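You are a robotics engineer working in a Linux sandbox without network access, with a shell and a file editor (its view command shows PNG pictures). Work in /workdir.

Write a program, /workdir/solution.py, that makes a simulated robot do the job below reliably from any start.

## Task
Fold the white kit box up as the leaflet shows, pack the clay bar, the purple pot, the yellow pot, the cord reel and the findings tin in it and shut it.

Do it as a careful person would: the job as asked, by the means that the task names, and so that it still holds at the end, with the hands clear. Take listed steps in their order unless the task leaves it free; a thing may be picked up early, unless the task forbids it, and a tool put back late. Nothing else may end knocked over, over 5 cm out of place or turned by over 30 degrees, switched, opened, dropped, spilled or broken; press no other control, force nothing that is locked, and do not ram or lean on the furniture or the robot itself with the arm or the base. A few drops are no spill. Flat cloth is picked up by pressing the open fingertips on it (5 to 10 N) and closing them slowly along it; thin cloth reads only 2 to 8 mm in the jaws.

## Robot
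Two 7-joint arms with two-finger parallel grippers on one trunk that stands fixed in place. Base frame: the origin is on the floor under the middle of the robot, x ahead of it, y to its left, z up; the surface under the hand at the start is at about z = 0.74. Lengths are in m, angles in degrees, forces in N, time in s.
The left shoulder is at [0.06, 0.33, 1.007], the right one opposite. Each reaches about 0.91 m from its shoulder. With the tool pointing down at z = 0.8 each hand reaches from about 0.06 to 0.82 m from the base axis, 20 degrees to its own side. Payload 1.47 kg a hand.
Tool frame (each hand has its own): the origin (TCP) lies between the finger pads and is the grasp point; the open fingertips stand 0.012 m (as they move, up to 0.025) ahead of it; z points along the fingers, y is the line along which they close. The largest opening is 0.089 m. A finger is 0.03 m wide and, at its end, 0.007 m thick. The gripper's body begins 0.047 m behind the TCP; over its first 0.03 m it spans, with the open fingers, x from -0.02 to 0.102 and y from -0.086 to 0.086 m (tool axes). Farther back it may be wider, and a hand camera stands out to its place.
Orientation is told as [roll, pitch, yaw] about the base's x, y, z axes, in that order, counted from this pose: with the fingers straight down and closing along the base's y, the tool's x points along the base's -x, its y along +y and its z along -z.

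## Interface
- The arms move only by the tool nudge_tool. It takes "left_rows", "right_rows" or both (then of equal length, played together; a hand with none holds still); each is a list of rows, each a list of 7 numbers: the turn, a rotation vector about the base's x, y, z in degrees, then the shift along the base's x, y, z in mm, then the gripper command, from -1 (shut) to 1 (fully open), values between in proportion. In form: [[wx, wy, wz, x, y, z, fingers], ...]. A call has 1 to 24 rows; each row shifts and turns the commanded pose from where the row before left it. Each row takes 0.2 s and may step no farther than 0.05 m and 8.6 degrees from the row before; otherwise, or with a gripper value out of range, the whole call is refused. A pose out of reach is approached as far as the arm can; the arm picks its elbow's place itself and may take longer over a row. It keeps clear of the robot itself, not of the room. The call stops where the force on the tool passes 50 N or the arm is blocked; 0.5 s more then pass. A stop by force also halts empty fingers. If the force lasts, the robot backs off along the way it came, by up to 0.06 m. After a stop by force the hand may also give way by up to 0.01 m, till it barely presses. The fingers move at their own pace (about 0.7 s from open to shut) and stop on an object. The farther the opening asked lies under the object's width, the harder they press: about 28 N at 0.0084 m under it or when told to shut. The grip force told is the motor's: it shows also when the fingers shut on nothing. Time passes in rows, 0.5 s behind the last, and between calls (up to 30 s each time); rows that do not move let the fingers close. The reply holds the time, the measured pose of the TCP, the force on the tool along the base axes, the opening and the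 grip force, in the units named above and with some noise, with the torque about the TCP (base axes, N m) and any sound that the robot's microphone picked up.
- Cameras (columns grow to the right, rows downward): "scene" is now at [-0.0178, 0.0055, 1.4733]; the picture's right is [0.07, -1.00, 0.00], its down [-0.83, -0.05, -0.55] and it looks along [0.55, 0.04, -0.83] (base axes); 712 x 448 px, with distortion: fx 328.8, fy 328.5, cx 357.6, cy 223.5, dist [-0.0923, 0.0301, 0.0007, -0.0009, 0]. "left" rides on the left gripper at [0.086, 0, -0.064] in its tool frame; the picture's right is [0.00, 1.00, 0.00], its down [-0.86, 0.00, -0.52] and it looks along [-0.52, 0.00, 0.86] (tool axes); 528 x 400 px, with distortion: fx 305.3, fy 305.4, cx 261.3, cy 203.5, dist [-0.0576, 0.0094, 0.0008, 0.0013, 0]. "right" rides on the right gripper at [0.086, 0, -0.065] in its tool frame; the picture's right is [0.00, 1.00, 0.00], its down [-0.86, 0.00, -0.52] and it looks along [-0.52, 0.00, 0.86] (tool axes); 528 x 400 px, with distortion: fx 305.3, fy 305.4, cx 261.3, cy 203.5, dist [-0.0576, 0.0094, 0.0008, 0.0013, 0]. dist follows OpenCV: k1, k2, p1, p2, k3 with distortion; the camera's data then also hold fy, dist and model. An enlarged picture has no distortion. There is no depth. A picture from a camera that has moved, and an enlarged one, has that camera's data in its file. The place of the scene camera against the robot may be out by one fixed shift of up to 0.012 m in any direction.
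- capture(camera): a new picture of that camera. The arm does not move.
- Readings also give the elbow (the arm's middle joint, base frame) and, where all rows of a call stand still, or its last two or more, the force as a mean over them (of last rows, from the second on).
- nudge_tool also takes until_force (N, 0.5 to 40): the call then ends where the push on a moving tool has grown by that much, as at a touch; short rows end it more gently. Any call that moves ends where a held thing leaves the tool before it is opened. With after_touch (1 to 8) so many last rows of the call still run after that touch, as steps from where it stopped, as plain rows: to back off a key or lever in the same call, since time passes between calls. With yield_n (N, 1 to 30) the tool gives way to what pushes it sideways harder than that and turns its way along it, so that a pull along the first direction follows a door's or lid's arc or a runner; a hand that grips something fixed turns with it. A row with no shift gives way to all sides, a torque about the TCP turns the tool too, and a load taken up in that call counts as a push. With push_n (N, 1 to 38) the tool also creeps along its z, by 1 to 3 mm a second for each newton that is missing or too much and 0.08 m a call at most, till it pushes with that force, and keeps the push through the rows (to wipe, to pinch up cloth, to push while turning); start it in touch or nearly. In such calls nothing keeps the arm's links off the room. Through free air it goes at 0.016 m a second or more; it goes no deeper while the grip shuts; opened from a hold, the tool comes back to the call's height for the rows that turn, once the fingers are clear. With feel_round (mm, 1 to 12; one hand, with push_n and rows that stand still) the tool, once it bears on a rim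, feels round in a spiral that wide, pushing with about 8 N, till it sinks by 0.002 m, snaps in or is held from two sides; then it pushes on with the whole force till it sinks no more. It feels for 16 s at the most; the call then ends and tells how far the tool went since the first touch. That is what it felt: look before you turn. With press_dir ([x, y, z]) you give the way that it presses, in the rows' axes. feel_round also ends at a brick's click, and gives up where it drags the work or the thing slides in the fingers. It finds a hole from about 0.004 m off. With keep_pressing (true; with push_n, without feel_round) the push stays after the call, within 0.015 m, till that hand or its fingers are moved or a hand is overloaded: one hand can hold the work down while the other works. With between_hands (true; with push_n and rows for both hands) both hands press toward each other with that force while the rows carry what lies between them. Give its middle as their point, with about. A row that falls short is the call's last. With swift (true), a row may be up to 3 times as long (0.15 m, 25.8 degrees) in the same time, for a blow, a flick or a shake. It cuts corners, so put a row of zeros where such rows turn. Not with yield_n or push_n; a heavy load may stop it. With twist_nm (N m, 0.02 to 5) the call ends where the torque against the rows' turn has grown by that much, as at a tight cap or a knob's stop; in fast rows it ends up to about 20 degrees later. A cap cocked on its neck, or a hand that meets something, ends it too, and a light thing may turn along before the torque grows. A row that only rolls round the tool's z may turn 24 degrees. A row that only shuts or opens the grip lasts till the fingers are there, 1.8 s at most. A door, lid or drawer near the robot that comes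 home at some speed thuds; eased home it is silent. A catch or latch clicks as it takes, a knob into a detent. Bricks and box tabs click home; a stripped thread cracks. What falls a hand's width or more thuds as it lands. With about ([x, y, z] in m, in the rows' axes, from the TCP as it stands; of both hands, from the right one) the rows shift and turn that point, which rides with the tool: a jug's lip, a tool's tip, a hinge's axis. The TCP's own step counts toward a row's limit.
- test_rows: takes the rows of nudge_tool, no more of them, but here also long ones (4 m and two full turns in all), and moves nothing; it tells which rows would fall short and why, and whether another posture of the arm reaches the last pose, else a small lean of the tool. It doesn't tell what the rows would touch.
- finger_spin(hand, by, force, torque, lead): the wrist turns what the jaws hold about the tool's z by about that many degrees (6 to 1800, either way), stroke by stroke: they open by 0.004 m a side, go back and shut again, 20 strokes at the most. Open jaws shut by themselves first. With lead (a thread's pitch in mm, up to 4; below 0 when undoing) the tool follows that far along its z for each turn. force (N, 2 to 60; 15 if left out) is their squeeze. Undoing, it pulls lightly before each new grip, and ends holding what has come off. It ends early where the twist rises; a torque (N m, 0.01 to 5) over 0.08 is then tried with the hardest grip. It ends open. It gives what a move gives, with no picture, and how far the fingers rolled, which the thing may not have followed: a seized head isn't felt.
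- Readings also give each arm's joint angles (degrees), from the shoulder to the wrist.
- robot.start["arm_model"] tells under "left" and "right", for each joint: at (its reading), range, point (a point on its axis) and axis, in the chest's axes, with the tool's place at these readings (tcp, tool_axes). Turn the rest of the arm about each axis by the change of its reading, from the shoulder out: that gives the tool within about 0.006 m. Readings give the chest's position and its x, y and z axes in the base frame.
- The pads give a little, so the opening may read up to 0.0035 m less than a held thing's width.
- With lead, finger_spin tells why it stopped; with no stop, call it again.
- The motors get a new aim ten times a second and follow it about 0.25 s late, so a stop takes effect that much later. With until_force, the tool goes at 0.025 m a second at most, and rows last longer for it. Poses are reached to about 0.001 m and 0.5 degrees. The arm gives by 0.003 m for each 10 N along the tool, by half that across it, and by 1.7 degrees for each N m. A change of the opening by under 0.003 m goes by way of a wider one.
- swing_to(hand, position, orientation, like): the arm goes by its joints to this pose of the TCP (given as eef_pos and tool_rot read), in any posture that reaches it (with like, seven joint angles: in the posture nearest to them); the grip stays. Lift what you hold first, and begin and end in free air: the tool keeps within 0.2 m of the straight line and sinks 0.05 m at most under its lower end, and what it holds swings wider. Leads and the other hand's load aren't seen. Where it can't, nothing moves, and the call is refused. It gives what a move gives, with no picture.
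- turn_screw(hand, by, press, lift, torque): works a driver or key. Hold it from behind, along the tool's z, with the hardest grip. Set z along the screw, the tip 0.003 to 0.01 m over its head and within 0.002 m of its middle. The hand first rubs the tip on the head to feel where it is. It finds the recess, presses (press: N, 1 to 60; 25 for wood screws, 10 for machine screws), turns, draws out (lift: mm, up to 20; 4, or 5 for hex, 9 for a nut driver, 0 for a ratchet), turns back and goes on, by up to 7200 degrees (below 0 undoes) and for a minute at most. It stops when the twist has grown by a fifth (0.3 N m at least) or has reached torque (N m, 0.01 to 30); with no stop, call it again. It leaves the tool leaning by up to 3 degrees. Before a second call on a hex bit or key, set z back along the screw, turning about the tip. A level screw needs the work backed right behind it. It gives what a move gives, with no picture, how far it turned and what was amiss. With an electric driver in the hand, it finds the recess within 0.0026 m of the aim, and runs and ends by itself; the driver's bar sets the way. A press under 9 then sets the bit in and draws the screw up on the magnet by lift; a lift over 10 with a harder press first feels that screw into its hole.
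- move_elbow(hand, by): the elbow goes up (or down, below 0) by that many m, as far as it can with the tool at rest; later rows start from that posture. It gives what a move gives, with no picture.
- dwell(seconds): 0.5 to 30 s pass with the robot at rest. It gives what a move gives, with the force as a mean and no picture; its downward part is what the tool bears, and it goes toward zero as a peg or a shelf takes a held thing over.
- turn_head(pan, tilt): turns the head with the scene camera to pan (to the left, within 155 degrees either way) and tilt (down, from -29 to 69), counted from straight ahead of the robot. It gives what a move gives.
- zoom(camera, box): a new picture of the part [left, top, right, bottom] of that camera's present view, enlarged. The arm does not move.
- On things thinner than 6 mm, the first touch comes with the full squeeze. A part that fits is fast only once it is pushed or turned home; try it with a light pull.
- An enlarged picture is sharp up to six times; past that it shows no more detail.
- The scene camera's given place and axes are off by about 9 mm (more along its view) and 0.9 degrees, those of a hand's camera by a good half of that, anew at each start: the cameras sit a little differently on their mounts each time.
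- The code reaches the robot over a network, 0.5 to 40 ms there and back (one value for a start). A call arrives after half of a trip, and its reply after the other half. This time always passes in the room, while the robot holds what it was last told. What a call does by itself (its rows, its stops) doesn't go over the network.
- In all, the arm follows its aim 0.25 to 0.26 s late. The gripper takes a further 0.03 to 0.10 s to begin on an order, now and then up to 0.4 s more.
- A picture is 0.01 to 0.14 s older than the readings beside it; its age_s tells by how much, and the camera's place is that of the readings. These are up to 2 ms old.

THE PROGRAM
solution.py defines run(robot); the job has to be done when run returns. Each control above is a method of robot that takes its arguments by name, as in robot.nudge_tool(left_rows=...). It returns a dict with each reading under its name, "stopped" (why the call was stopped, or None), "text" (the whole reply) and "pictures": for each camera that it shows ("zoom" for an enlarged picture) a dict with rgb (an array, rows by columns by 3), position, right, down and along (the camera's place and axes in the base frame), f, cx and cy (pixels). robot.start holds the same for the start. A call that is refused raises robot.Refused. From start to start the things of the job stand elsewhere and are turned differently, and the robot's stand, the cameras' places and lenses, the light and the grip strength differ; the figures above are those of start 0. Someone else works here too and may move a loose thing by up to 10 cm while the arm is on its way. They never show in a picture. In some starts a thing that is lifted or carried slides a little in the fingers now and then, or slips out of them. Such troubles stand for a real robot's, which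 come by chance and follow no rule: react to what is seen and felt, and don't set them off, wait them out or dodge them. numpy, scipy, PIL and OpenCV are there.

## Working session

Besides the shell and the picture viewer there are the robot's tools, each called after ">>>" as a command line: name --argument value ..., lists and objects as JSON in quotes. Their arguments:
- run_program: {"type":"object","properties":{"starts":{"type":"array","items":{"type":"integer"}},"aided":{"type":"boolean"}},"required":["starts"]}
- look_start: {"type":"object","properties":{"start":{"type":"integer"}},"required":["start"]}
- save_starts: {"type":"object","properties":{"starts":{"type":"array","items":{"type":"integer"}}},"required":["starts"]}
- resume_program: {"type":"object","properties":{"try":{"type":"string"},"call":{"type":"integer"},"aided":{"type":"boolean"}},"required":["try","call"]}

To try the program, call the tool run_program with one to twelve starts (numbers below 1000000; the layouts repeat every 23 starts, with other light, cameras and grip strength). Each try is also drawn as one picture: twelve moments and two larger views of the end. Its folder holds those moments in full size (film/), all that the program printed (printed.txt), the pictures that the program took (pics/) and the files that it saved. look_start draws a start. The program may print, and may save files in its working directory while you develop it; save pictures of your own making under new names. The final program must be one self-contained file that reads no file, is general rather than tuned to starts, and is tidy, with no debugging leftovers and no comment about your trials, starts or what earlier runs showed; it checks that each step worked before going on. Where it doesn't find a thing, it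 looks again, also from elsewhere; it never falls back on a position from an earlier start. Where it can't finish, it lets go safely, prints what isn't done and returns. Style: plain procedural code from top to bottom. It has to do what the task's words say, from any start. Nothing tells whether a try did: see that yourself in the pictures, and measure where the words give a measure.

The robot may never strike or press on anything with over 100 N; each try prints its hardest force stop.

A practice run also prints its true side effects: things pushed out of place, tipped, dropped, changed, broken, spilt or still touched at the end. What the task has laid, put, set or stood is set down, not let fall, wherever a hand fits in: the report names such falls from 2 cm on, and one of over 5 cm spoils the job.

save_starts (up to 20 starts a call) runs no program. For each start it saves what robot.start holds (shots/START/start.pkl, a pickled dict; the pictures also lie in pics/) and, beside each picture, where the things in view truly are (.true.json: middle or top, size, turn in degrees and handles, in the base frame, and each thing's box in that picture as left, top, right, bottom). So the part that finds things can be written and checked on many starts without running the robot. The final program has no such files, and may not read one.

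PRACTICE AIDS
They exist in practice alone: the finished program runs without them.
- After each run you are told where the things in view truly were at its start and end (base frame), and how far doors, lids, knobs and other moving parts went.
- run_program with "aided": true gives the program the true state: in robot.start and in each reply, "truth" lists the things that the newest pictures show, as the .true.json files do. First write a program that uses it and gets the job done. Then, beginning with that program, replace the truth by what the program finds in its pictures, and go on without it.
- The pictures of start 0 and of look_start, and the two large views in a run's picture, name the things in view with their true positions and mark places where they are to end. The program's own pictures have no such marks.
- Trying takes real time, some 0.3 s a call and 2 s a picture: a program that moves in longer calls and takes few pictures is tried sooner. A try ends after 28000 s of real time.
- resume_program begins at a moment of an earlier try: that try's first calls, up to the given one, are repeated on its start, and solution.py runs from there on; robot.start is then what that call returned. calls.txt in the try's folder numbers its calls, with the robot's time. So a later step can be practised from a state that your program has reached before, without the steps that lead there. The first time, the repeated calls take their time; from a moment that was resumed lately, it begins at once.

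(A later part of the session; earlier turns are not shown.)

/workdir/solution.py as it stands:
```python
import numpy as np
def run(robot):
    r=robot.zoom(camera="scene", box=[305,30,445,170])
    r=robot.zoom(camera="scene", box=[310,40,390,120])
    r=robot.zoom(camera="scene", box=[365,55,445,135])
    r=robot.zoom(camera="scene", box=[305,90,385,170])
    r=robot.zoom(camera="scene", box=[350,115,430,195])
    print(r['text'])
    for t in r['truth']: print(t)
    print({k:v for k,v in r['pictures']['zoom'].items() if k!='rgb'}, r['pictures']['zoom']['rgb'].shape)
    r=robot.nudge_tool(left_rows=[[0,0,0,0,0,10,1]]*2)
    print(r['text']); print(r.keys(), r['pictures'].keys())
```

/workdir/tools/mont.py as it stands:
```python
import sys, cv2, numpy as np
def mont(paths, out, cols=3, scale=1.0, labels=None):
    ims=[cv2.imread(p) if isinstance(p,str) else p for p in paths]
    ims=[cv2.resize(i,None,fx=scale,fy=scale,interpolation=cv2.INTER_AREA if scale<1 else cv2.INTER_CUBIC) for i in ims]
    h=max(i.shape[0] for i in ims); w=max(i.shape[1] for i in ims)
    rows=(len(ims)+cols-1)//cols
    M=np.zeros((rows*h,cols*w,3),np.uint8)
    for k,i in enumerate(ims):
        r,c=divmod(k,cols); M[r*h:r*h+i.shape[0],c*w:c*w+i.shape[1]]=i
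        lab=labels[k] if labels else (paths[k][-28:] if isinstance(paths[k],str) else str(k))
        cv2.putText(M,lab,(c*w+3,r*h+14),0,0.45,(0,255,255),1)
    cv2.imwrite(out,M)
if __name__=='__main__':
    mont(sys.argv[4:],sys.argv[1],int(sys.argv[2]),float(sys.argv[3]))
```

>>> run_program --starts '[12]' --aided true

```text
start 12: the program ran to its end; ended at 1 s after 6 calls; force stops 0; side effects: none; picture: runs/003_start12/film.png
truly, at the start (base frame, m): white kit box middle [0.521, 0.164, 0.741], turned -45.0 degrees; clay bar middle [0.721, 0.064, 0.751], turned -132.0 degrees; white kit box inside top [0.522, 0.165, 0.743], turned -45.0 degrees; purple pot middle [0.836, 0.215, 0.752], turned -30.0 degrees; yellow pot middle [0.787, 0.11, 0.752], turned 72.0 degrees; cord reel middle [0.537, -0.142, 0.752], turned -89.0 degrees; findings tin middle [0.592, -0.03, 0.75], turned 28.0 degrees; white kit box left side middle [0.441, 0.245, 0.741], turned to 0.0 degrees (shut 90.0, open 0.0); white kit box left front ear middle [0.368, 0.173, 0.741], turned to -0.0 degrees (shut 90.0, open 0.0); white kit box front wall middle [0.449, 0.093, 0.741], turned to -0.0 degrees (shut 90.0, open 0.0); white kit box wall top middle [0.429, 0.073, 0.741], turned to -0.0 degrees (shut 90.0, open 0.0); white kit box left back ear middle [0.513, 0.315, 0.741], turned to 0.0 degrees (shut 90.0, open 0.0); white kit box inner wall middle [0.409, 0.054, 0.741], turned to 0.0 degrees (shut 90.0, open 0.0); white kit box back wall middle [0.593, 0.235, 0.741], turned to -0.0 degrees (shut 90.0, open 0.0); white kit box right front ear middle [0.527, 0.011, 0.741], turned to -0.0 degrees (shut 90.0, open 0.0); white kit box right side middle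 [0.601, 0.083, 0.741], turned to 0.0 degrees (shut 90.0, open 0.0)
truly, at the end (base frame, m): white kit box middle [0.521, 0.164, 0.741], turned -45.0 degrees; clay bar middle [0.721, 0.064, 0.751], turned -132.0 degrees; white kit box inside top [0.522, 0.165, 0.743], turned -45.0 degrees; purple pot middle [0.836, 0.215, 0.752], turned -30.0 degrees; yellow pot middle [0.787, 0.11, 0.752], turned 72.0 degrees; cord reel middle [0.537, -0.142, 0.752], turned -89.0 degrees; findings tin middle [0.592, -0.03, 0.75], turned 28.0 degrees; white kit box left side middle [0.441, 0.245, 0.741], turned to 0.0 degrees (shut 90.0, open 0.0); white kit box left front ear middle [0.368, 0.173, 0.741], turned to -0.0 degrees (shut 90.0, open 0.0); white kit box front wall middle [0.449, 0.093, 0.741], turned to -0.0 degrees (shut 90.0, open 0.0); white kit box wall top middle [0.429, 0.073, 0.741], turned to -0.0 degrees (shut 90.0, open 0.0); white kit box right front ear middle [0.527, 0.011, 0.741], turned to -0.0 degrees (shut 90.0, open 0.0); white kit box left back ear middle [0.513, 0.315, 0.741], turned to 0.0 degrees (shut 90.0, open 0.0); white kit box inner wall middle [0.409, 0.054, 0.741], turned to 0.0 degrees (shut 90.0, open 0.0); white kit box back wall middle [0.593, 0.235, 0.741], turned to -0.0 degrees (shut 90.0, open 0.0); white kit box right side middle [0.601, 0.083, 0.741], turned to 0.0 degrees (shut 90.0, open 0.0)
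truly, parts that move: white kit box left side turns from 90 (shut) to 0 (open) degrees: 0 at the start, 0 to 0 on the way, 0 at the end; white kit box left front ear turns from 90 (shut) to 0 (open) degrees: -0 at the start, -0 to -0 on the way, -0 at the end; white kit box front wall turns from 90 (shut) to 0 (open) degrees: -0 at the start, -0 to -0 on the way, -0 at the end; white kit box wall top turns from 90 (shut) to 0 (open) degrees: -0 at the start, -0 to -0 on the way, -0 at the end; white kit box left back ear turns from 90 (shut) to 0 (open) degrees: 0 at the start, 0 to 0 on the way, 0 at the end; white kit box inner wall turns from 90 (shut) to 0 (open) degrees: 0 at the start, 0 to 0 on the way, 0 at the end; white kit box back wall turns from 90 (shut) to 0 (open) degrees: -0 at the start, -0 to -0 on the way, -0 at the end; white kit box right front ear turns from 90 (shut) to 0 (open) degrees: -0 at the start, -0 to -0 on the way, -0 at the end
, 0.741], 'handles': [[0.535, 0.323, 0.741]], 'moves': 'turns', 'axis': [0.7, -0.71, 0.0], 'pivot': [0.493, 0.297, 0.741], 'now': 0.0, 'shut_open': [90.0, 0.0]}
{'name': 'white kit box inner wall', 'centre': [0.409, 0.054, 0.741], 'handles': [[0.398, 0.043, 0.741]], 'moves': 'turns', 'axis': [-0.7, 0.71, 0.0], 'pivot': [0.426, 0.071, 0.741], 'now': 0.0, 'shut_open': [90.0, 0.0]}
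{'name': 'white kit box back wall', 'centre': [0.593, 0.235, 0.741], 'moves': 'turns', 'axis': [0.7, -0.71, 0.0], 'pivot': [0.575, 0.218, 0.741], 'now': -0.0, 'shut_open': [90.0, 0.0]}
{'name': 'white kit box right front ear', 'centre': [0.527, 0.011, 0.741], 'handles': [[0.508, -0.002, 0.741]], 'moves': 'turns', 'axis': [-0.7, 0.71, 0.0], 'pivot': [0.549, 0.031, 0.741], 'now': -0.0, 'shut_open': [90.0, 0.0]}
{'name': 'white kit box right side', 'centre': [0.601, 0.083, 0.741], 'moves': 'turns', 'axis': [-0.71, -0.7, 0.0], 'pivot': [0.583, 0.1, 0.741], 'now': 0.0, 'shut_open': [90.0, 0.0]}
{'position': array([-0.0123, -0.0037,  1.4793]), 'right': array([-0.0411, -0.9992,  0.    ]), 'down': array([-0.7916,  0.0326, -0.6101]), 'along': array([ 0.6096, -0.0251, -0.7923]), 'f': 2031.0, 'cx': 174.8, 'cy': 606.2, 'age_s': 0.022} (449, 712, 3)
time_s: 1.2
left_eef_pos: [0.4158, 0.2026, 1.0669]
left_tool_rot: [0.0, 0.0, 0.0]
left_contact_force: [-0.2, -0.3, 0.6]
left_wrist_torque: [0.05, -0.01, 0.01]
left_width: 0.0885
left_grip_force: 0.1
left_joint angles: [56.5, -23.3, -29.9, 120.0, -11.5, 80.7, -149.4]
left_elbow: [0.0426, 0.4042, 1.294]
right_eef_pos: [0.4448, -0.1282, 1.0577]
right_tool_rot: [0.0, 0.0, 0.0]
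right_contact_force: [-0.4, 0.2, 0.3]
right_wrist_torque: [0.0, 0.0, 0.01]
right_width: 0.0885
right_grip_force: 0.1
right_joint angles: [54.2, -9.7, -24.3, 111.5, -4.1, 77.4, -148.9]
right_elbow: [0.0756, -0.3461, 1.3063]
left joints allow a turn about the tool's z of: [80.0, -340.0]
chest position: [-0.0001, 0.0001, 1.0069]
chest axes: [[1.0, 0.0, 0.0], [0.0, 1.0, 0.0], [0.0, 0.0, 1.0]]
head pan, tilt: [-2.4, 52.4]
dict_keys(['stopped', 'text', 'time_s', 'left_eef_pos', 'left_tool_rot', 'left_contact_force', 'left_wrist_torque', 'left_width', 'left_grip_force', 'left_joint angles', 'left_elbow', 'right_eef_pos', 'right_tool_rot', 'right_contact_force', 'right_wrist_torque', 'right_width', 'right_grip_force', 'right_joint angles', 'right_elbow', "left joints allow a turn about the tool's z of", 'chest position', 'chest axes', 'head pan, tilt', 'truth', 'pictures']) dict_keys([])
```

```bash
cd /workdir; ls -R runs/003_start12; cat runs/003_start12/calls.txt; python3 tools/mont.py view/a.png 2 1.3 runs/003_start12/pics/00[1-5]*zoom*.png
```

```text
runs/003_start12:
calls.txt
film
film.png
pics
printed.txt
solution.py

runs/003_start12/film:
00_0s.png
01_0s.png
02_0s.png
03_0s.png
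04_0s.png
05_0s.png
06_1s.png
07_1s.png
08_1s.png
09_1s.png
10_1s.png
11_1s.png

runs/003_start12/pics:
000_left.json
000_left.png
000_right.json
000_right.png
000_scene.json
000_scene.png
001_zoom.json
001_zoom.png
002_zoom.json
002_zoom.png
003_zoom.json
003_zoom.png
004_zoom.json
004_zoom.png
005_zoom.json
005_zoom.png
1 0.1 s zoom
2 0.1 s zoom
3 0.1 s zoom
4 0.2 s zoom
5 0.2 s zoom
6 1.2 s nudge_tool
```

View /workdir/view/a.png

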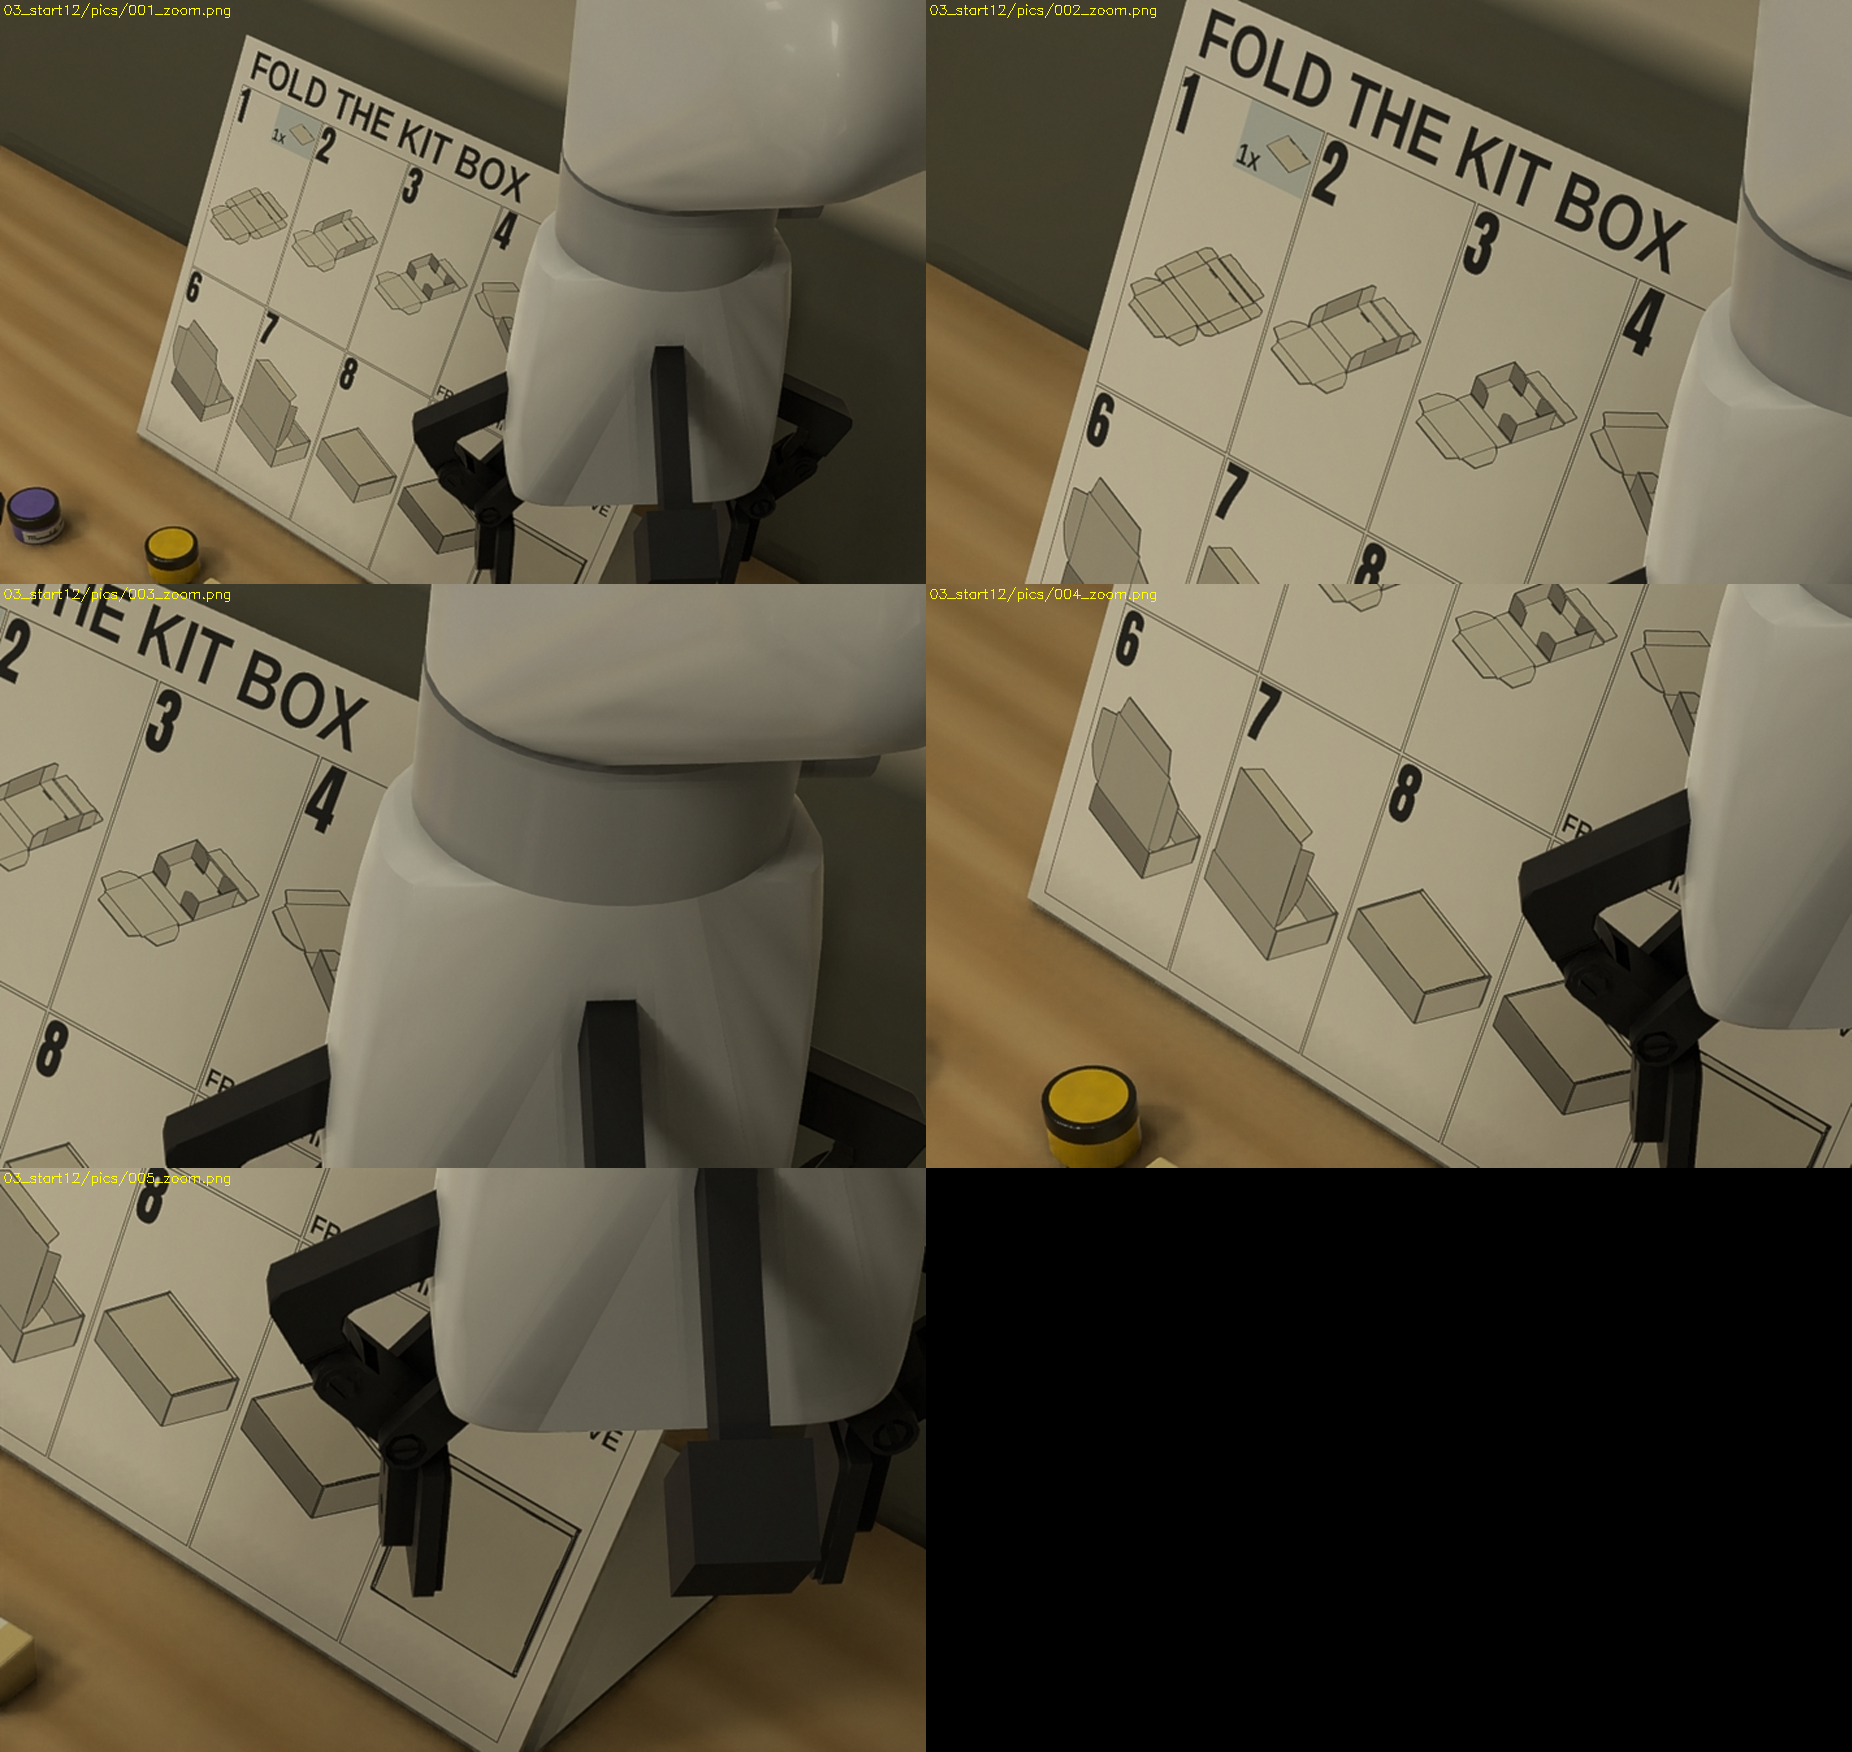

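```bash
cd /workdir; cat > lib0.py <<'E'
import numpy as np, pickle
from scipy.spatial.transform import Rotation as Rot
R0=np.diag([-1.,1.,-1.])
S={}
def upd(r):
    S['r']=r
    return r
def pose(h):
    r=S['r']
    return np.array(r[h+'_eef_pos']), Rot.from_euler('xyz',r[h+'_tool_rot'],degrees=True).as_matrix()@R0
def rpy(R):
    return Rot.from_matrix(R@R0.T).as_euler('xyz',degrees=True)
def rz(a): return Rot.from_euler('z',a,degrees=True).as_matrix()
def rot(ax,a): return Rot.from_rotvec(np.array(ax,float)/np.linalg.norm(ax)*a,degrees=True).as_matrix()
def go(robot,h,p,R=None,g=1,step=0.04,**kw):
    p0,Rc=pose(h)
    if R is None: R=Rc
    d=np.array(p)-p0; w=Rot.from_matrix(R@Rc.T).as_rotvec(degrees=True)
    n=int(max(1,np.ceil(np.linalg.norm(d)/step),np.ceil(np.linalg.norm(w)/8)))
    rows=[[*(w/n),*(d/n*1000),g]]*n
    rows=[[float(x) for x in r] for r in rows]
    while rows:
        r=upd(robot.nudge_tool(**{h+'_rows':rows[:24]},**kw)); rows=rows[24:]
        if r['stopped']: print('stopped',r['stopped']); break
    return r
E
cat lib0.py > solution.py; cat >> solution.py <<'E'
def run(robot):
    upd(robot.start)
    go(robot,'right',[0.35,-0.45,1.05])
    r=robot.zoom(camera="scene", box=[305,30,445,190])
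    r=robot.zoom(camera="scene", box=[350,55,445,135])
    r=robot.zoom(camera="scene", box=[350,105,430,195])
    c=np.array([0.521,0.164,0.741]); u=np.array([.7071,.7071,0]); v=np.array([-.7071,.7071,0])
    # camera straight down over the blank
    R=rot(v,31)@rz(45)@R0
    for k,(a,z) in enumerate([(0.05,0.36),(-0.08,0.2),(0.06,0.2),(0.18,0.2)]):
        cam=c+a*u+[0,0,z]
        go(robot,'left',cam-R@[0.086,0,-0.064],R)
        r=upd(robot.capture(camera='left'))
        print(r['text']); print({k:v for k,v in r['pictures']['left'].items() if k!='rgb'})
        if k==0:
            for t in r['truth']: print(t)
        else:
            robot.zoom(camera='left',box=[0,100,264,300]); robot.zoom(camera='left',box=[264,100,528,300]);robot.zoom(camera='left',box=[132,100,396,300])
E
```

```text
(no output)
```

>>> run_program --starts '[12]' --aided true

```text
start 12: the program crashed; ended at 5 s after 6 calls; force stops 0; side effects: none; picture: runs/004_start12/film.png
truly, at the start (base frame, m): white kit box middle [0.521, 0.164, 0.741], turned -45.0 degrees; clay bar middle [0.721, 0.064, 0.751], turned -132.0 degrees; white kit box inside top [0.522, 0.165, 0.743], turned -45.0 degrees; purple pot middle [0.836, 0.215, 0.752], turned -30.0 degrees; yellow pot middle [0.787, 0.11, 0.752], turned 72.0 degrees; cord reel middle [0.537, -0.142, 0.752], turned -89.0 degrees; findings tin middle [0.592, -0.03, 0.75], turned 28.0 degrees; white kit box left side middle [0.441, 0.245, 0.741], turned to 0.0 degrees (shut 90.0, open 0.0); white kit box left front ear middle [0.368, 0.173, 0.741], turned to -0.0 degrees (shut 90.0, open 0.0); white kit box front wall middle [0.449, 0.093, 0.741], turned to -0.0 degrees (shut 90.0, open 0.0); white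 kit box wall top middle [0.429, 0.073, 0.741], turned to -0.0 degrees (shut 90.0, open 0.0); white kit box left back ear middle [0.513, 0.315, 0.741], turned to 0.0 degrees (shut 90.0, open 0.0); white kit box inner wall middle [0.409, 0.054, 0.741], turned to 0.0 degrees (shut 90.0, open 0.0); white kit box back wall middle [0.593, 0.235, 0.741], turned to -0.0 degrees (shut 90.0, open 0.0); white kit box right front ear middle [0.527, 0.011, 0.741], turned to -0.0 degrees (shut 90.0, open 0.0); white kit box right side middle [0.601, 0.083, 0.741], turned to 0.0 degrees (shut 90.0, open 0.0)
truly, at the end (base frame, m): white kit box middle [0.521, 0.164, 0.741], turned -45.0 degrees; clay bar middle [0.721, 0.064, 0.751], turned -132.0 degrees; white kit box inside top [0.522, 0.165, 0.743], turned -45.0 degrees; purple pot middle [0.836, 0.215, 0.752], turned -30.0 degrees; yellow pot middle [0.787, 0.11, 0.752], turned 72.0 degrees; cord reel middle [0.537, -0.142, 0.752], turned -89.0 degrees; findings tin middle [0.592, -0.03, 0.75], turned 28.0 degrees; white kit box back wall middle [0.593, 0.235, 0.741], turned to -0.0 degrees (shut 90.0, open 0.0); white kit box lid middle [0.661, 0.302, 0.741], turned to 0.0 degrees (shut 90.0, open 0.0); white kit box left back ear middle [0.513, 0.315, 0.741], turned to 0.0 degrees (shut 90.0, open 0.0); white kit box right back ear middle [0.672, 0.154, 0.741], turned to 0.0 degrees (shut 90.0, open 0.0); white kit box left side middle [0.441, 0.245, 0.741], turned to 0.0 degrees (shut 90.0, open 0.0); white kit box right side middle [0.601, 0.083, 0.741], turned to 0.0 degrees (shut 90.0, open 0.0); white kit box left lid wing middle [0.591, 0.378, 0.741], turned to 0.0 degrees (shut 90.0, open 0.0); white kit box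 right lid wing middle [0.736, 0.231, 0.741], turned to 0.0 degrees (shut 90.0, open 0.0); white kit box front wall middle [0.449, 0.093, 0.741], turned to -0.0 degrees (shut 90.0, open 0.0)
truly, parts that move: white kit box left side turns from 90 (shut) to 0 (open) degrees: 0 at the start, 0 to 0 on the way, 0 at the end; white kit box left front ear turns from 90 (shut) to 0 (open) degrees: -0 at the start, -0 to -0 on the way, -0 at the end; white kit box front wall turns from 90 (shut) to 0 (open) degrees: -0 at the start, -0 to -0 on the way, -0 at the end; white kit box wall top turns from 90 (shut) to 0 (open) degrees: -0 at the start, -0 to -0 on the way, -0 at the end; white kit box left back ear turns from 90 (shut) to 0 (open) degrees: 0 at the start, 0 to 0 on the way, 0 at the end; white kit box inner wall turns from 90 (shut) to 0 (open) degrees: 0 at the start, 0 to 0 on the way, 0 at the end; white kit box back wall turns from 90 (shut) to 0 (open) degrees: -0 at the start, -0 to -0 on the way, -0 at the end; white kit box right front ear turns from 90 (shut) to 0 (open) degrees: -0 at the start, -0 to -0 on the way, -0 at the end
'foot_top_z': [0.74, 0.76]}
{'name': 'white kit box back wall', 'centre': [0.593, 0.235, 0.741], 'moves': 'turns', 'axis': [0.7, -0.71, 0.0], 'pivot': [0.575, 0.218, 0.741], 'now': -0.0, 'shut_open': [90.0, 0.0]}
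{'name': 'white kit box lid', 'centre': [0.661, 0.302, 0.741], 'moves': 'turns', 'axis': [0.7, -0.71, 0.0], 'pivot': [0.61, 0.252, 0.741], 'now': 0.0, 'shut_open': [90.0, 0.0]}
{'name': 'white kit box left back ear', 'centre': [0.513, 0.315, 0.741], 'handles': [[0.535, 0.323, 0.741]], 'moves': 'turns', 'axis': [0.7, -0.71, 0.0], 'pivot': [0.493, 0.297, 0.741], 'now': 0.0, 'shut_open': [90.0, 0.0]}
{'name': 'white kit box right back ear', 'centre': [0.672, 0.154, 0.741], 'handles': [[0.684, 0.171, 0.741]], 'moves': 'turns', 'axis': [0.7, -0.71, 0.0], 'pivot': [0.653, 0.134, 0.741], 'now': 0.0, 'shut_open': [90.0, 0.0]}
{'name': 'white kit box left side', 'centre': [0.441, 0.245, 0.741], 'moves': 'turns', 'axis': [0.71, 0.7, 0.0], 'pivot': [0.458, 0.227, 0.741], 'now': 0.0, 'shut_open': [90.0, 0.0]}
{'name': 'white kit box right side', 'centre': [0.601, 0.083, 0.741], 'moves': 'turns', 'axis': [-0.71, -0.7, 0.0], 'pivot': [0.583, 0.1, 0.741], 'now': 0.0, 'shut_open': [90.0, 0.0]}
{'name': 'white kit box left lid wing', 'centre': [0.591, 0.378, 0.741], 'handles': [[0.589, 0.396, 0.741]], 'moves': 'turns', 'axis': [0.71, 0.7, 0.0], 'pivot': [0.602, 0.362, 0.741], 'now': 0.0, 'shut_open': [90.0, 0.0]}
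{'name': 'white kit box right lid wing', 'centre': [0.736, 0.231, 0.741], 'handles': [[0.754, 0.229, 0.741]], 'moves': 'turns', 'axis': [-0.71, -0.7, 0.0], 'pivot': [0.721, 0.242, 0.741], 'now': 0.0, 'shut_open': [90.0, 0.0]}
{'name': 'white kit box front wall', 'centre': [0.449, 0.093, 0.741], 'moves': 'turns', 'axis': [-0.7, 0.71, 0.0], 'pivot': [0.466, 0.11, 0.741], 'now': -0.0, 'shut_open': [90.0, 0.0]}
Traceback (most recent call last):
  File "solution.py", line 37, in run
    go(robot,'left',cam-R@[0.086,0,-0.064],R)
    ~~^^^^^^^^^^^^^^^^^^^^^^^^^^^^^^^^^^^^^^^
  File "solution.py", line 16, in go
    p0,Rc=pose(h)
          ~~~~^^^
  File "solution.py", line 10, in pose
    return np.array(r[h+'_eef_pos']), Rot.from_euler('xyz',r[h+'_tool_rot'],degrees=True).as_matrix()@R0
                    ~^^^^^^^^^^^^^^
KeyError: 'left_eef_pos'
```

```bash
cd /workdir; sed -i "s/^    S\['r'\]=r$/    if 'left_eef_pos' in r: S['r']=r/" lib0.py solution.py; head -c 1500 runs/004_start12/printed.txt
```

```text
taken
{'position': array([0.5558, 0.1996, 1.101 ]), 'right': array([-0.7056,  0.7086,  0.0025]), 'down': array([7.086e-01, 7.056e-01, 5.000e-04]), 'along': array([-0.0015,  0.0021, -1.    ]), 'f': 305.3, 'cx': 261.3, 'cy': 203.5, 'fy': 305.4, 'dist': array([-0.0576,  0.0094,  0.0008,  0.0013,  0.    ]), 'model': 'radial', 'age_s': 0.044}
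{'name': 'white kit box', 'centre': [0.521, 0.164, 0.741], 'size': [0.178, 0.153, 0.003], 'yaw': -45.0, 'tilt': 0, 'foot_top_z': [0.74, 0.743]}
{'name': 'clay bar', 'centre': [0.721, 0.064, 0.751], 'size': [0.07, 0.028, 0.022], 'yaw': -132.0, 'tilt': 0, 'foot_top_z': [0.74, 0.762]}
{'name': 'white kit box inside', 'top': [0.522, 0.165, 0.743], 'size': [0.151, 0.116], 'yaw': -45.0}
{'name': 'purple pot', 'centre': [0.836, 0.215, 0.752], 'size': [0.039, 0.039, 0.025], 'yaw': -30.0, 'tilt': 0, 'foot_top_z': [0.74, 0.765]}
{'name': 'yellow pot', 'centre': [0.787, 0.11, 0.752], 'size': [0.039, 0.039, 0.025], 'yaw': 72.0, 'tilt': 0, 'foot_top_z': [0.74, 0.765]}
{'name': 'cord reel', 'centre': [0.537, -0.142, 0.752], 'size': [0.04, 0.04, 0.024], 'yaw': -89.0, 'tilt': 0, 'foot_top_z': [0.74, 0.764]}
{'name': 'findings tin', 'centre': [0.592, -0.03, 0.75], 'size': [0.044, 0.044, 0.02], 'yaw': 28.0, 'tilt': 0, 'foot_top_z': [0.74, 0.76]}
{'name': 'white kit box back wall', 'centre': [0.593, 0.235, 0.741], 'moves': 'turns', 'axis': [0.7, -0.71, 0.0], 'pivot': [0.575, 0.218, 0.741], 'now': -0.0, 'shut_open': [90.0, 0.0]}
{'name': 'white kit box lid', 'ce
```

>>> run_program --starts '[12]' --aided true

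```text
start 12: the program ran to its end; ended at 10 s after 21 calls; force stops 0; side effects: none; picture: runs/005_start12/film.png
truly, at the start (base frame, m): white kit box middle [0.521, 0.164, 0.741], turned -45.0 degrees; clay bar middle [0.721, 0.064, 0.751], turned -132.0 degrees; white kit box inside top [0.522, 0.165, 0.743], turned -45.0 degrees; purple pot middle [0.836, 0.215, 0.752], turned -30.0 degrees; yellow pot middle [0.787, 0.11, 0.752], turned 72.0 degrees; cord reel middle [0.537, -0.142, 0.752], turned -89.0 degrees; findings tin middle [0.592, -0.03, 0.75], turned 28.0 degrees; white kit box left side middle [0.441, 0.245, 0.741], turned to 0.0 degrees (shut 90.0, open 0.0); white kit box left front ear middle [0.368, 0.173, 0.741], turned to -0.0 degrees (shut 90.0, open 0.0); white kit box front wall middle [0.449, 0.093, 0.741], turned to -0.0 degrees (shut 90.0, open 0.0); white kit box wall top middle [0.429, 0.073, 0.741], turned to -0.0 degrees (shut 90.0, open 0.0); white kit box left back ear middle [0.513, 0.315, 0.741], turned to 0.0 degrees (shut 90.0, open 0.0); white kit box inner wall middle [0.409, 0.054, 0.741], turned to 0.0 degrees (shut 90.0, open 0.0); white kit box back wall middle [0.593, 0.235, 0.741], turned to -0.0 degrees (shut 90.0, open 0.0); white kit box right front ear middle [0.527, 0.011, 0.741], turned to -0.0 degrees (shut 90.0, open 0.0); white kit box right side middle [0.601, 0.083, 0.741], turned to 0.0 degrees (shut 90.0, open 0.0)
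truly, at the end (base frame, m): white kit box middle [0.521, 0.164, 0.741], turned -45.0 degrees; clay bar middle [0.721, 0.064, 0.751], turned -132.0 degrees; white kit box inside top [0.522, 0.165, 0.743], turned -45.0 degrees; purple pot middle [0.836, 0.215, 0.752], turned -30.0 degrees; yellow pot middle [0.787, 0.11, 0.752], turned 72.0 degrees; cord reel middle [0.537, -0.142, 0.752], turned -89.0 degrees; findings tin middle [0.592, -0.03, 0.75], turned 28.0 degrees; white kit box lid middle [0.661, 0.302, 0.741], turned to 0.0 degrees (shut 90.0, open 0.0); white kit box lid flap middle [0.726, 0.366, 0.741], turned to 0.0 degrees (shut 90.0, open 0.0); white kit box left lid wing middle [0.591, 0.378, 0.741], turned to 0.0 degrees (shut 90.0, open 0.0); white kit box right lid wing middle [0.736, 0.231, 0.741], turned to 0.0 degrees (shut 90.0, open 0.0); white kit box back wall middle [0.593, 0.235, 0.741], turned to -0.0 degrees (shut 90.0, open 0.0); white kit box left back ear middle [0.513, 0.315, 0.741], turned to 0.0 degrees (shut 90.0, open 0.0); white kit box right back ear middle [0.672, 0.154, 0.741], turned to 0.0 degrees (shut 90.0, open 0.0); folded purple t-shirt middle [0.875, 0.45, 0.771], turned -134.0 degrees; folded purple t-shirt middle [0.871, 0.459, 0.75], turned -136.0 degrees
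truly, parts that move: white kit box left side turns from 90 (shut) to 0 (open) degrees: 0 at the start, 0 to 0 on the way, 0 at the end; white kit box left front ear turns from 90 (shut) to 0 (open) degrees: -0 at the start, -0 to -0 on the way, -0 at the end; white kit box front wall turns from 90 (shut) to 0 (open) degrees: -0 at the start, -0 to -0 on the way, -0 at the end; white kit box wall top turns from 90 (shut) to 0 (open) degrees: -0 at the start, -0 to -0 on the way, -0 at the end; white kit box left back ear turns from 90 (shut) to 0 (open) degrees: 0 at the start, 0 to 0 on the way, 0 at the end; white kit box inner wall turns from 90 (shut) to 0 (open) degrees: 0 at the start, 0 to 0 on the way, 0 at the end; white kit box back wall turns from 90 (shut) to 0 (open) degrees: -0 at the start, -0 to -0 on the way, -0 at the end; white kit box right front ear turns from 90 (shut) to 0 (open) degrees: -0 at the start, -0 to -0 on the way, -0 at the end
en': [90.0, 0.0]}
{'name': 'white kit box right back ear', 'centre': [0.672, 0.154, 0.741], 'handles': [[0.684, 0.171, 0.741]], 'moves': 'turns', 'axis': [0.7, -0.71, 0.0], 'pivot': [0.653, 0.134, 0.741], 'now': 0.0, 'shut_open': [90.0, 0.0]}
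{'name': 'white kit box left back ear', 'centre': [0.513, 0.315, 0.741], 'handles': [[0.535, 0.323, 0.741]], 'moves': 'turns', 'axis': [0.7, -0.71, 0.0], 'pivot': [0.493, 0.297, 0.741], 'now': 0.0, 'shut_open': [90.0, 0.0]}
{'name': 'white kit box right side', 'centre': [0.601, 0.083, 0.741], 'moves': 'turns', 'axis': [-0.71, -0.7, 0.0], 'pivot': [0.583, 0.1, 0.741], 'now': 0.0, 'shut_open': [90.0, 0.0]}
{'name': 'white kit box left side', 'centre': [0.441, 0.245, 0.741], 'moves': 'turns', 'axis': [0.71, 0.7, 0.0], 'pivot': [0.458, 0.227, 0.741], 'now': 0.0, 'shut_open': [90.0, 0.0]}
{'name': 'white kit box right lid wing', 'centre': [0.736, 0.231, 0.741], 'handles': [[0.754, 0.229, 0.741]], 'moves': 'turns', 'axis': [-0.71, -0.7, 0.0], 'pivot': [0.721, 0.242, 0.741], 'now': 0.0, 'shut_open': [90.0, 0.0]}
{'name': 'white kit box left lid wing', 'centre': [0.591, 0.378, 0.741], 'handles': [[0.589, 0.396, 0.741]], 'moves': 'turns', 'axis': [0.71, 0.7, 0.0], 'pivot': [0.602, 0.362, 0.741], 'now': 0.0, 'shut_open': [90.0, 0.0]}
{'name': 'white kit box front wall', 'centre': [0.449, 0.093, 0.741], 'moves': 'turns', 'axis': [-0.7, 0.71, 0.0], 'pivot': [0.466, 0.11, 0.741], 'now': -0.0, 'shut_open': [90.0, 0.0]}
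taken
{'position': array([0.4636, 0.109 , 0.9385]), 'right': array([-7.067e-01,  7.075e-01, -5.000e-04]), 'down': array([ 7.075e-01,  7.067e-01, -2.000e-04]), 'along': array([ 2.e-04, -5.e-04, -1.e+00]), 'f': 305.3, 'cx': 261.3, 'cy': 203.5, 'fy': 305.4, 'dist': array([-0.0576,  0.0094,  0.0008,  0.0013,  0.    ]), 'model': 'radial', 'age_s': 0.046}
taken
{'position': array([0.5628, 0.2059, 0.9418]), 'right': array([-7.058e-01,  7.084e-01, -3.000e-04]), 'down': array([0.7084, 0.7058, 0.0023]), 'along': array([ 0.0018,  0.0013, -1.    ]), 'f': 305.3, 'cx': 261.3, 'cy': 203.5, 'fy': 305.4, 'dist': array([-0.0576,  0.0094,  0.0008,  0.0013,  0.    ]), 'model': 'radial', 'age_s': 0.039}
taken
{'position': array([0.6471, 0.2928, 0.9432]), 'right': array([-7.078e-01,  7.064e-01, -1.000e-04]), 'down': array([0.7064, 0.7078, 0.0037]), 'along': array([ 0.0028,  0.0026, -1.    ]), 'f': 305.3, 'cx': 261.3, 'cy': 203.5, 'fy': 305.4, 'dist': array([-0.0576,  0.0094,  0.0008,  0.0013,  0.    ]), 'model': 'radial', 'age_s': 0.014}
```

```bash
cd /workdir; ls runs/005_start12/pics/*.png; P=runs/005_start12/pics; python3 tools/mont.py view/a.png 2 1.3 $(ls $P/*zoom.png | head -3);  python3 tools/mont.py view/b.png 2 1.5 $(ls $P/*left.png | tail -4)
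```

```text
runs/005_start12/pics/000_left.png
runs/005_start12/pics/000_right.png
runs/005_start12/pics/000_scene.png
runs/005_start12/pics/002_zoom.png
runs/005_start12/pics/003_zoom.png
runs/005_start12/pics/004_zoom.png
runs/005_start12/pics/007_left.png
runs/005_start12/pics/009_left.png
runs/005_start12/pics/010_zoom.png
runs/005_start12/pics/011_zoom.png
runs/005_start12/pics/012_zoom.png
runs/005_start12/pics/014_left.png
runs/005_start12/pics/015_zoom.png
runs/005_start12/pics/016_zoom.png
runs/005_start12/pics/017_zoom.png
runs/005_start12/pics/020_left.png
runs/005_start12/pics/021_zoom.png
runs/005_start12/pics/022_zoom.png
runs/005_start12/pics/023_zoom.png
```

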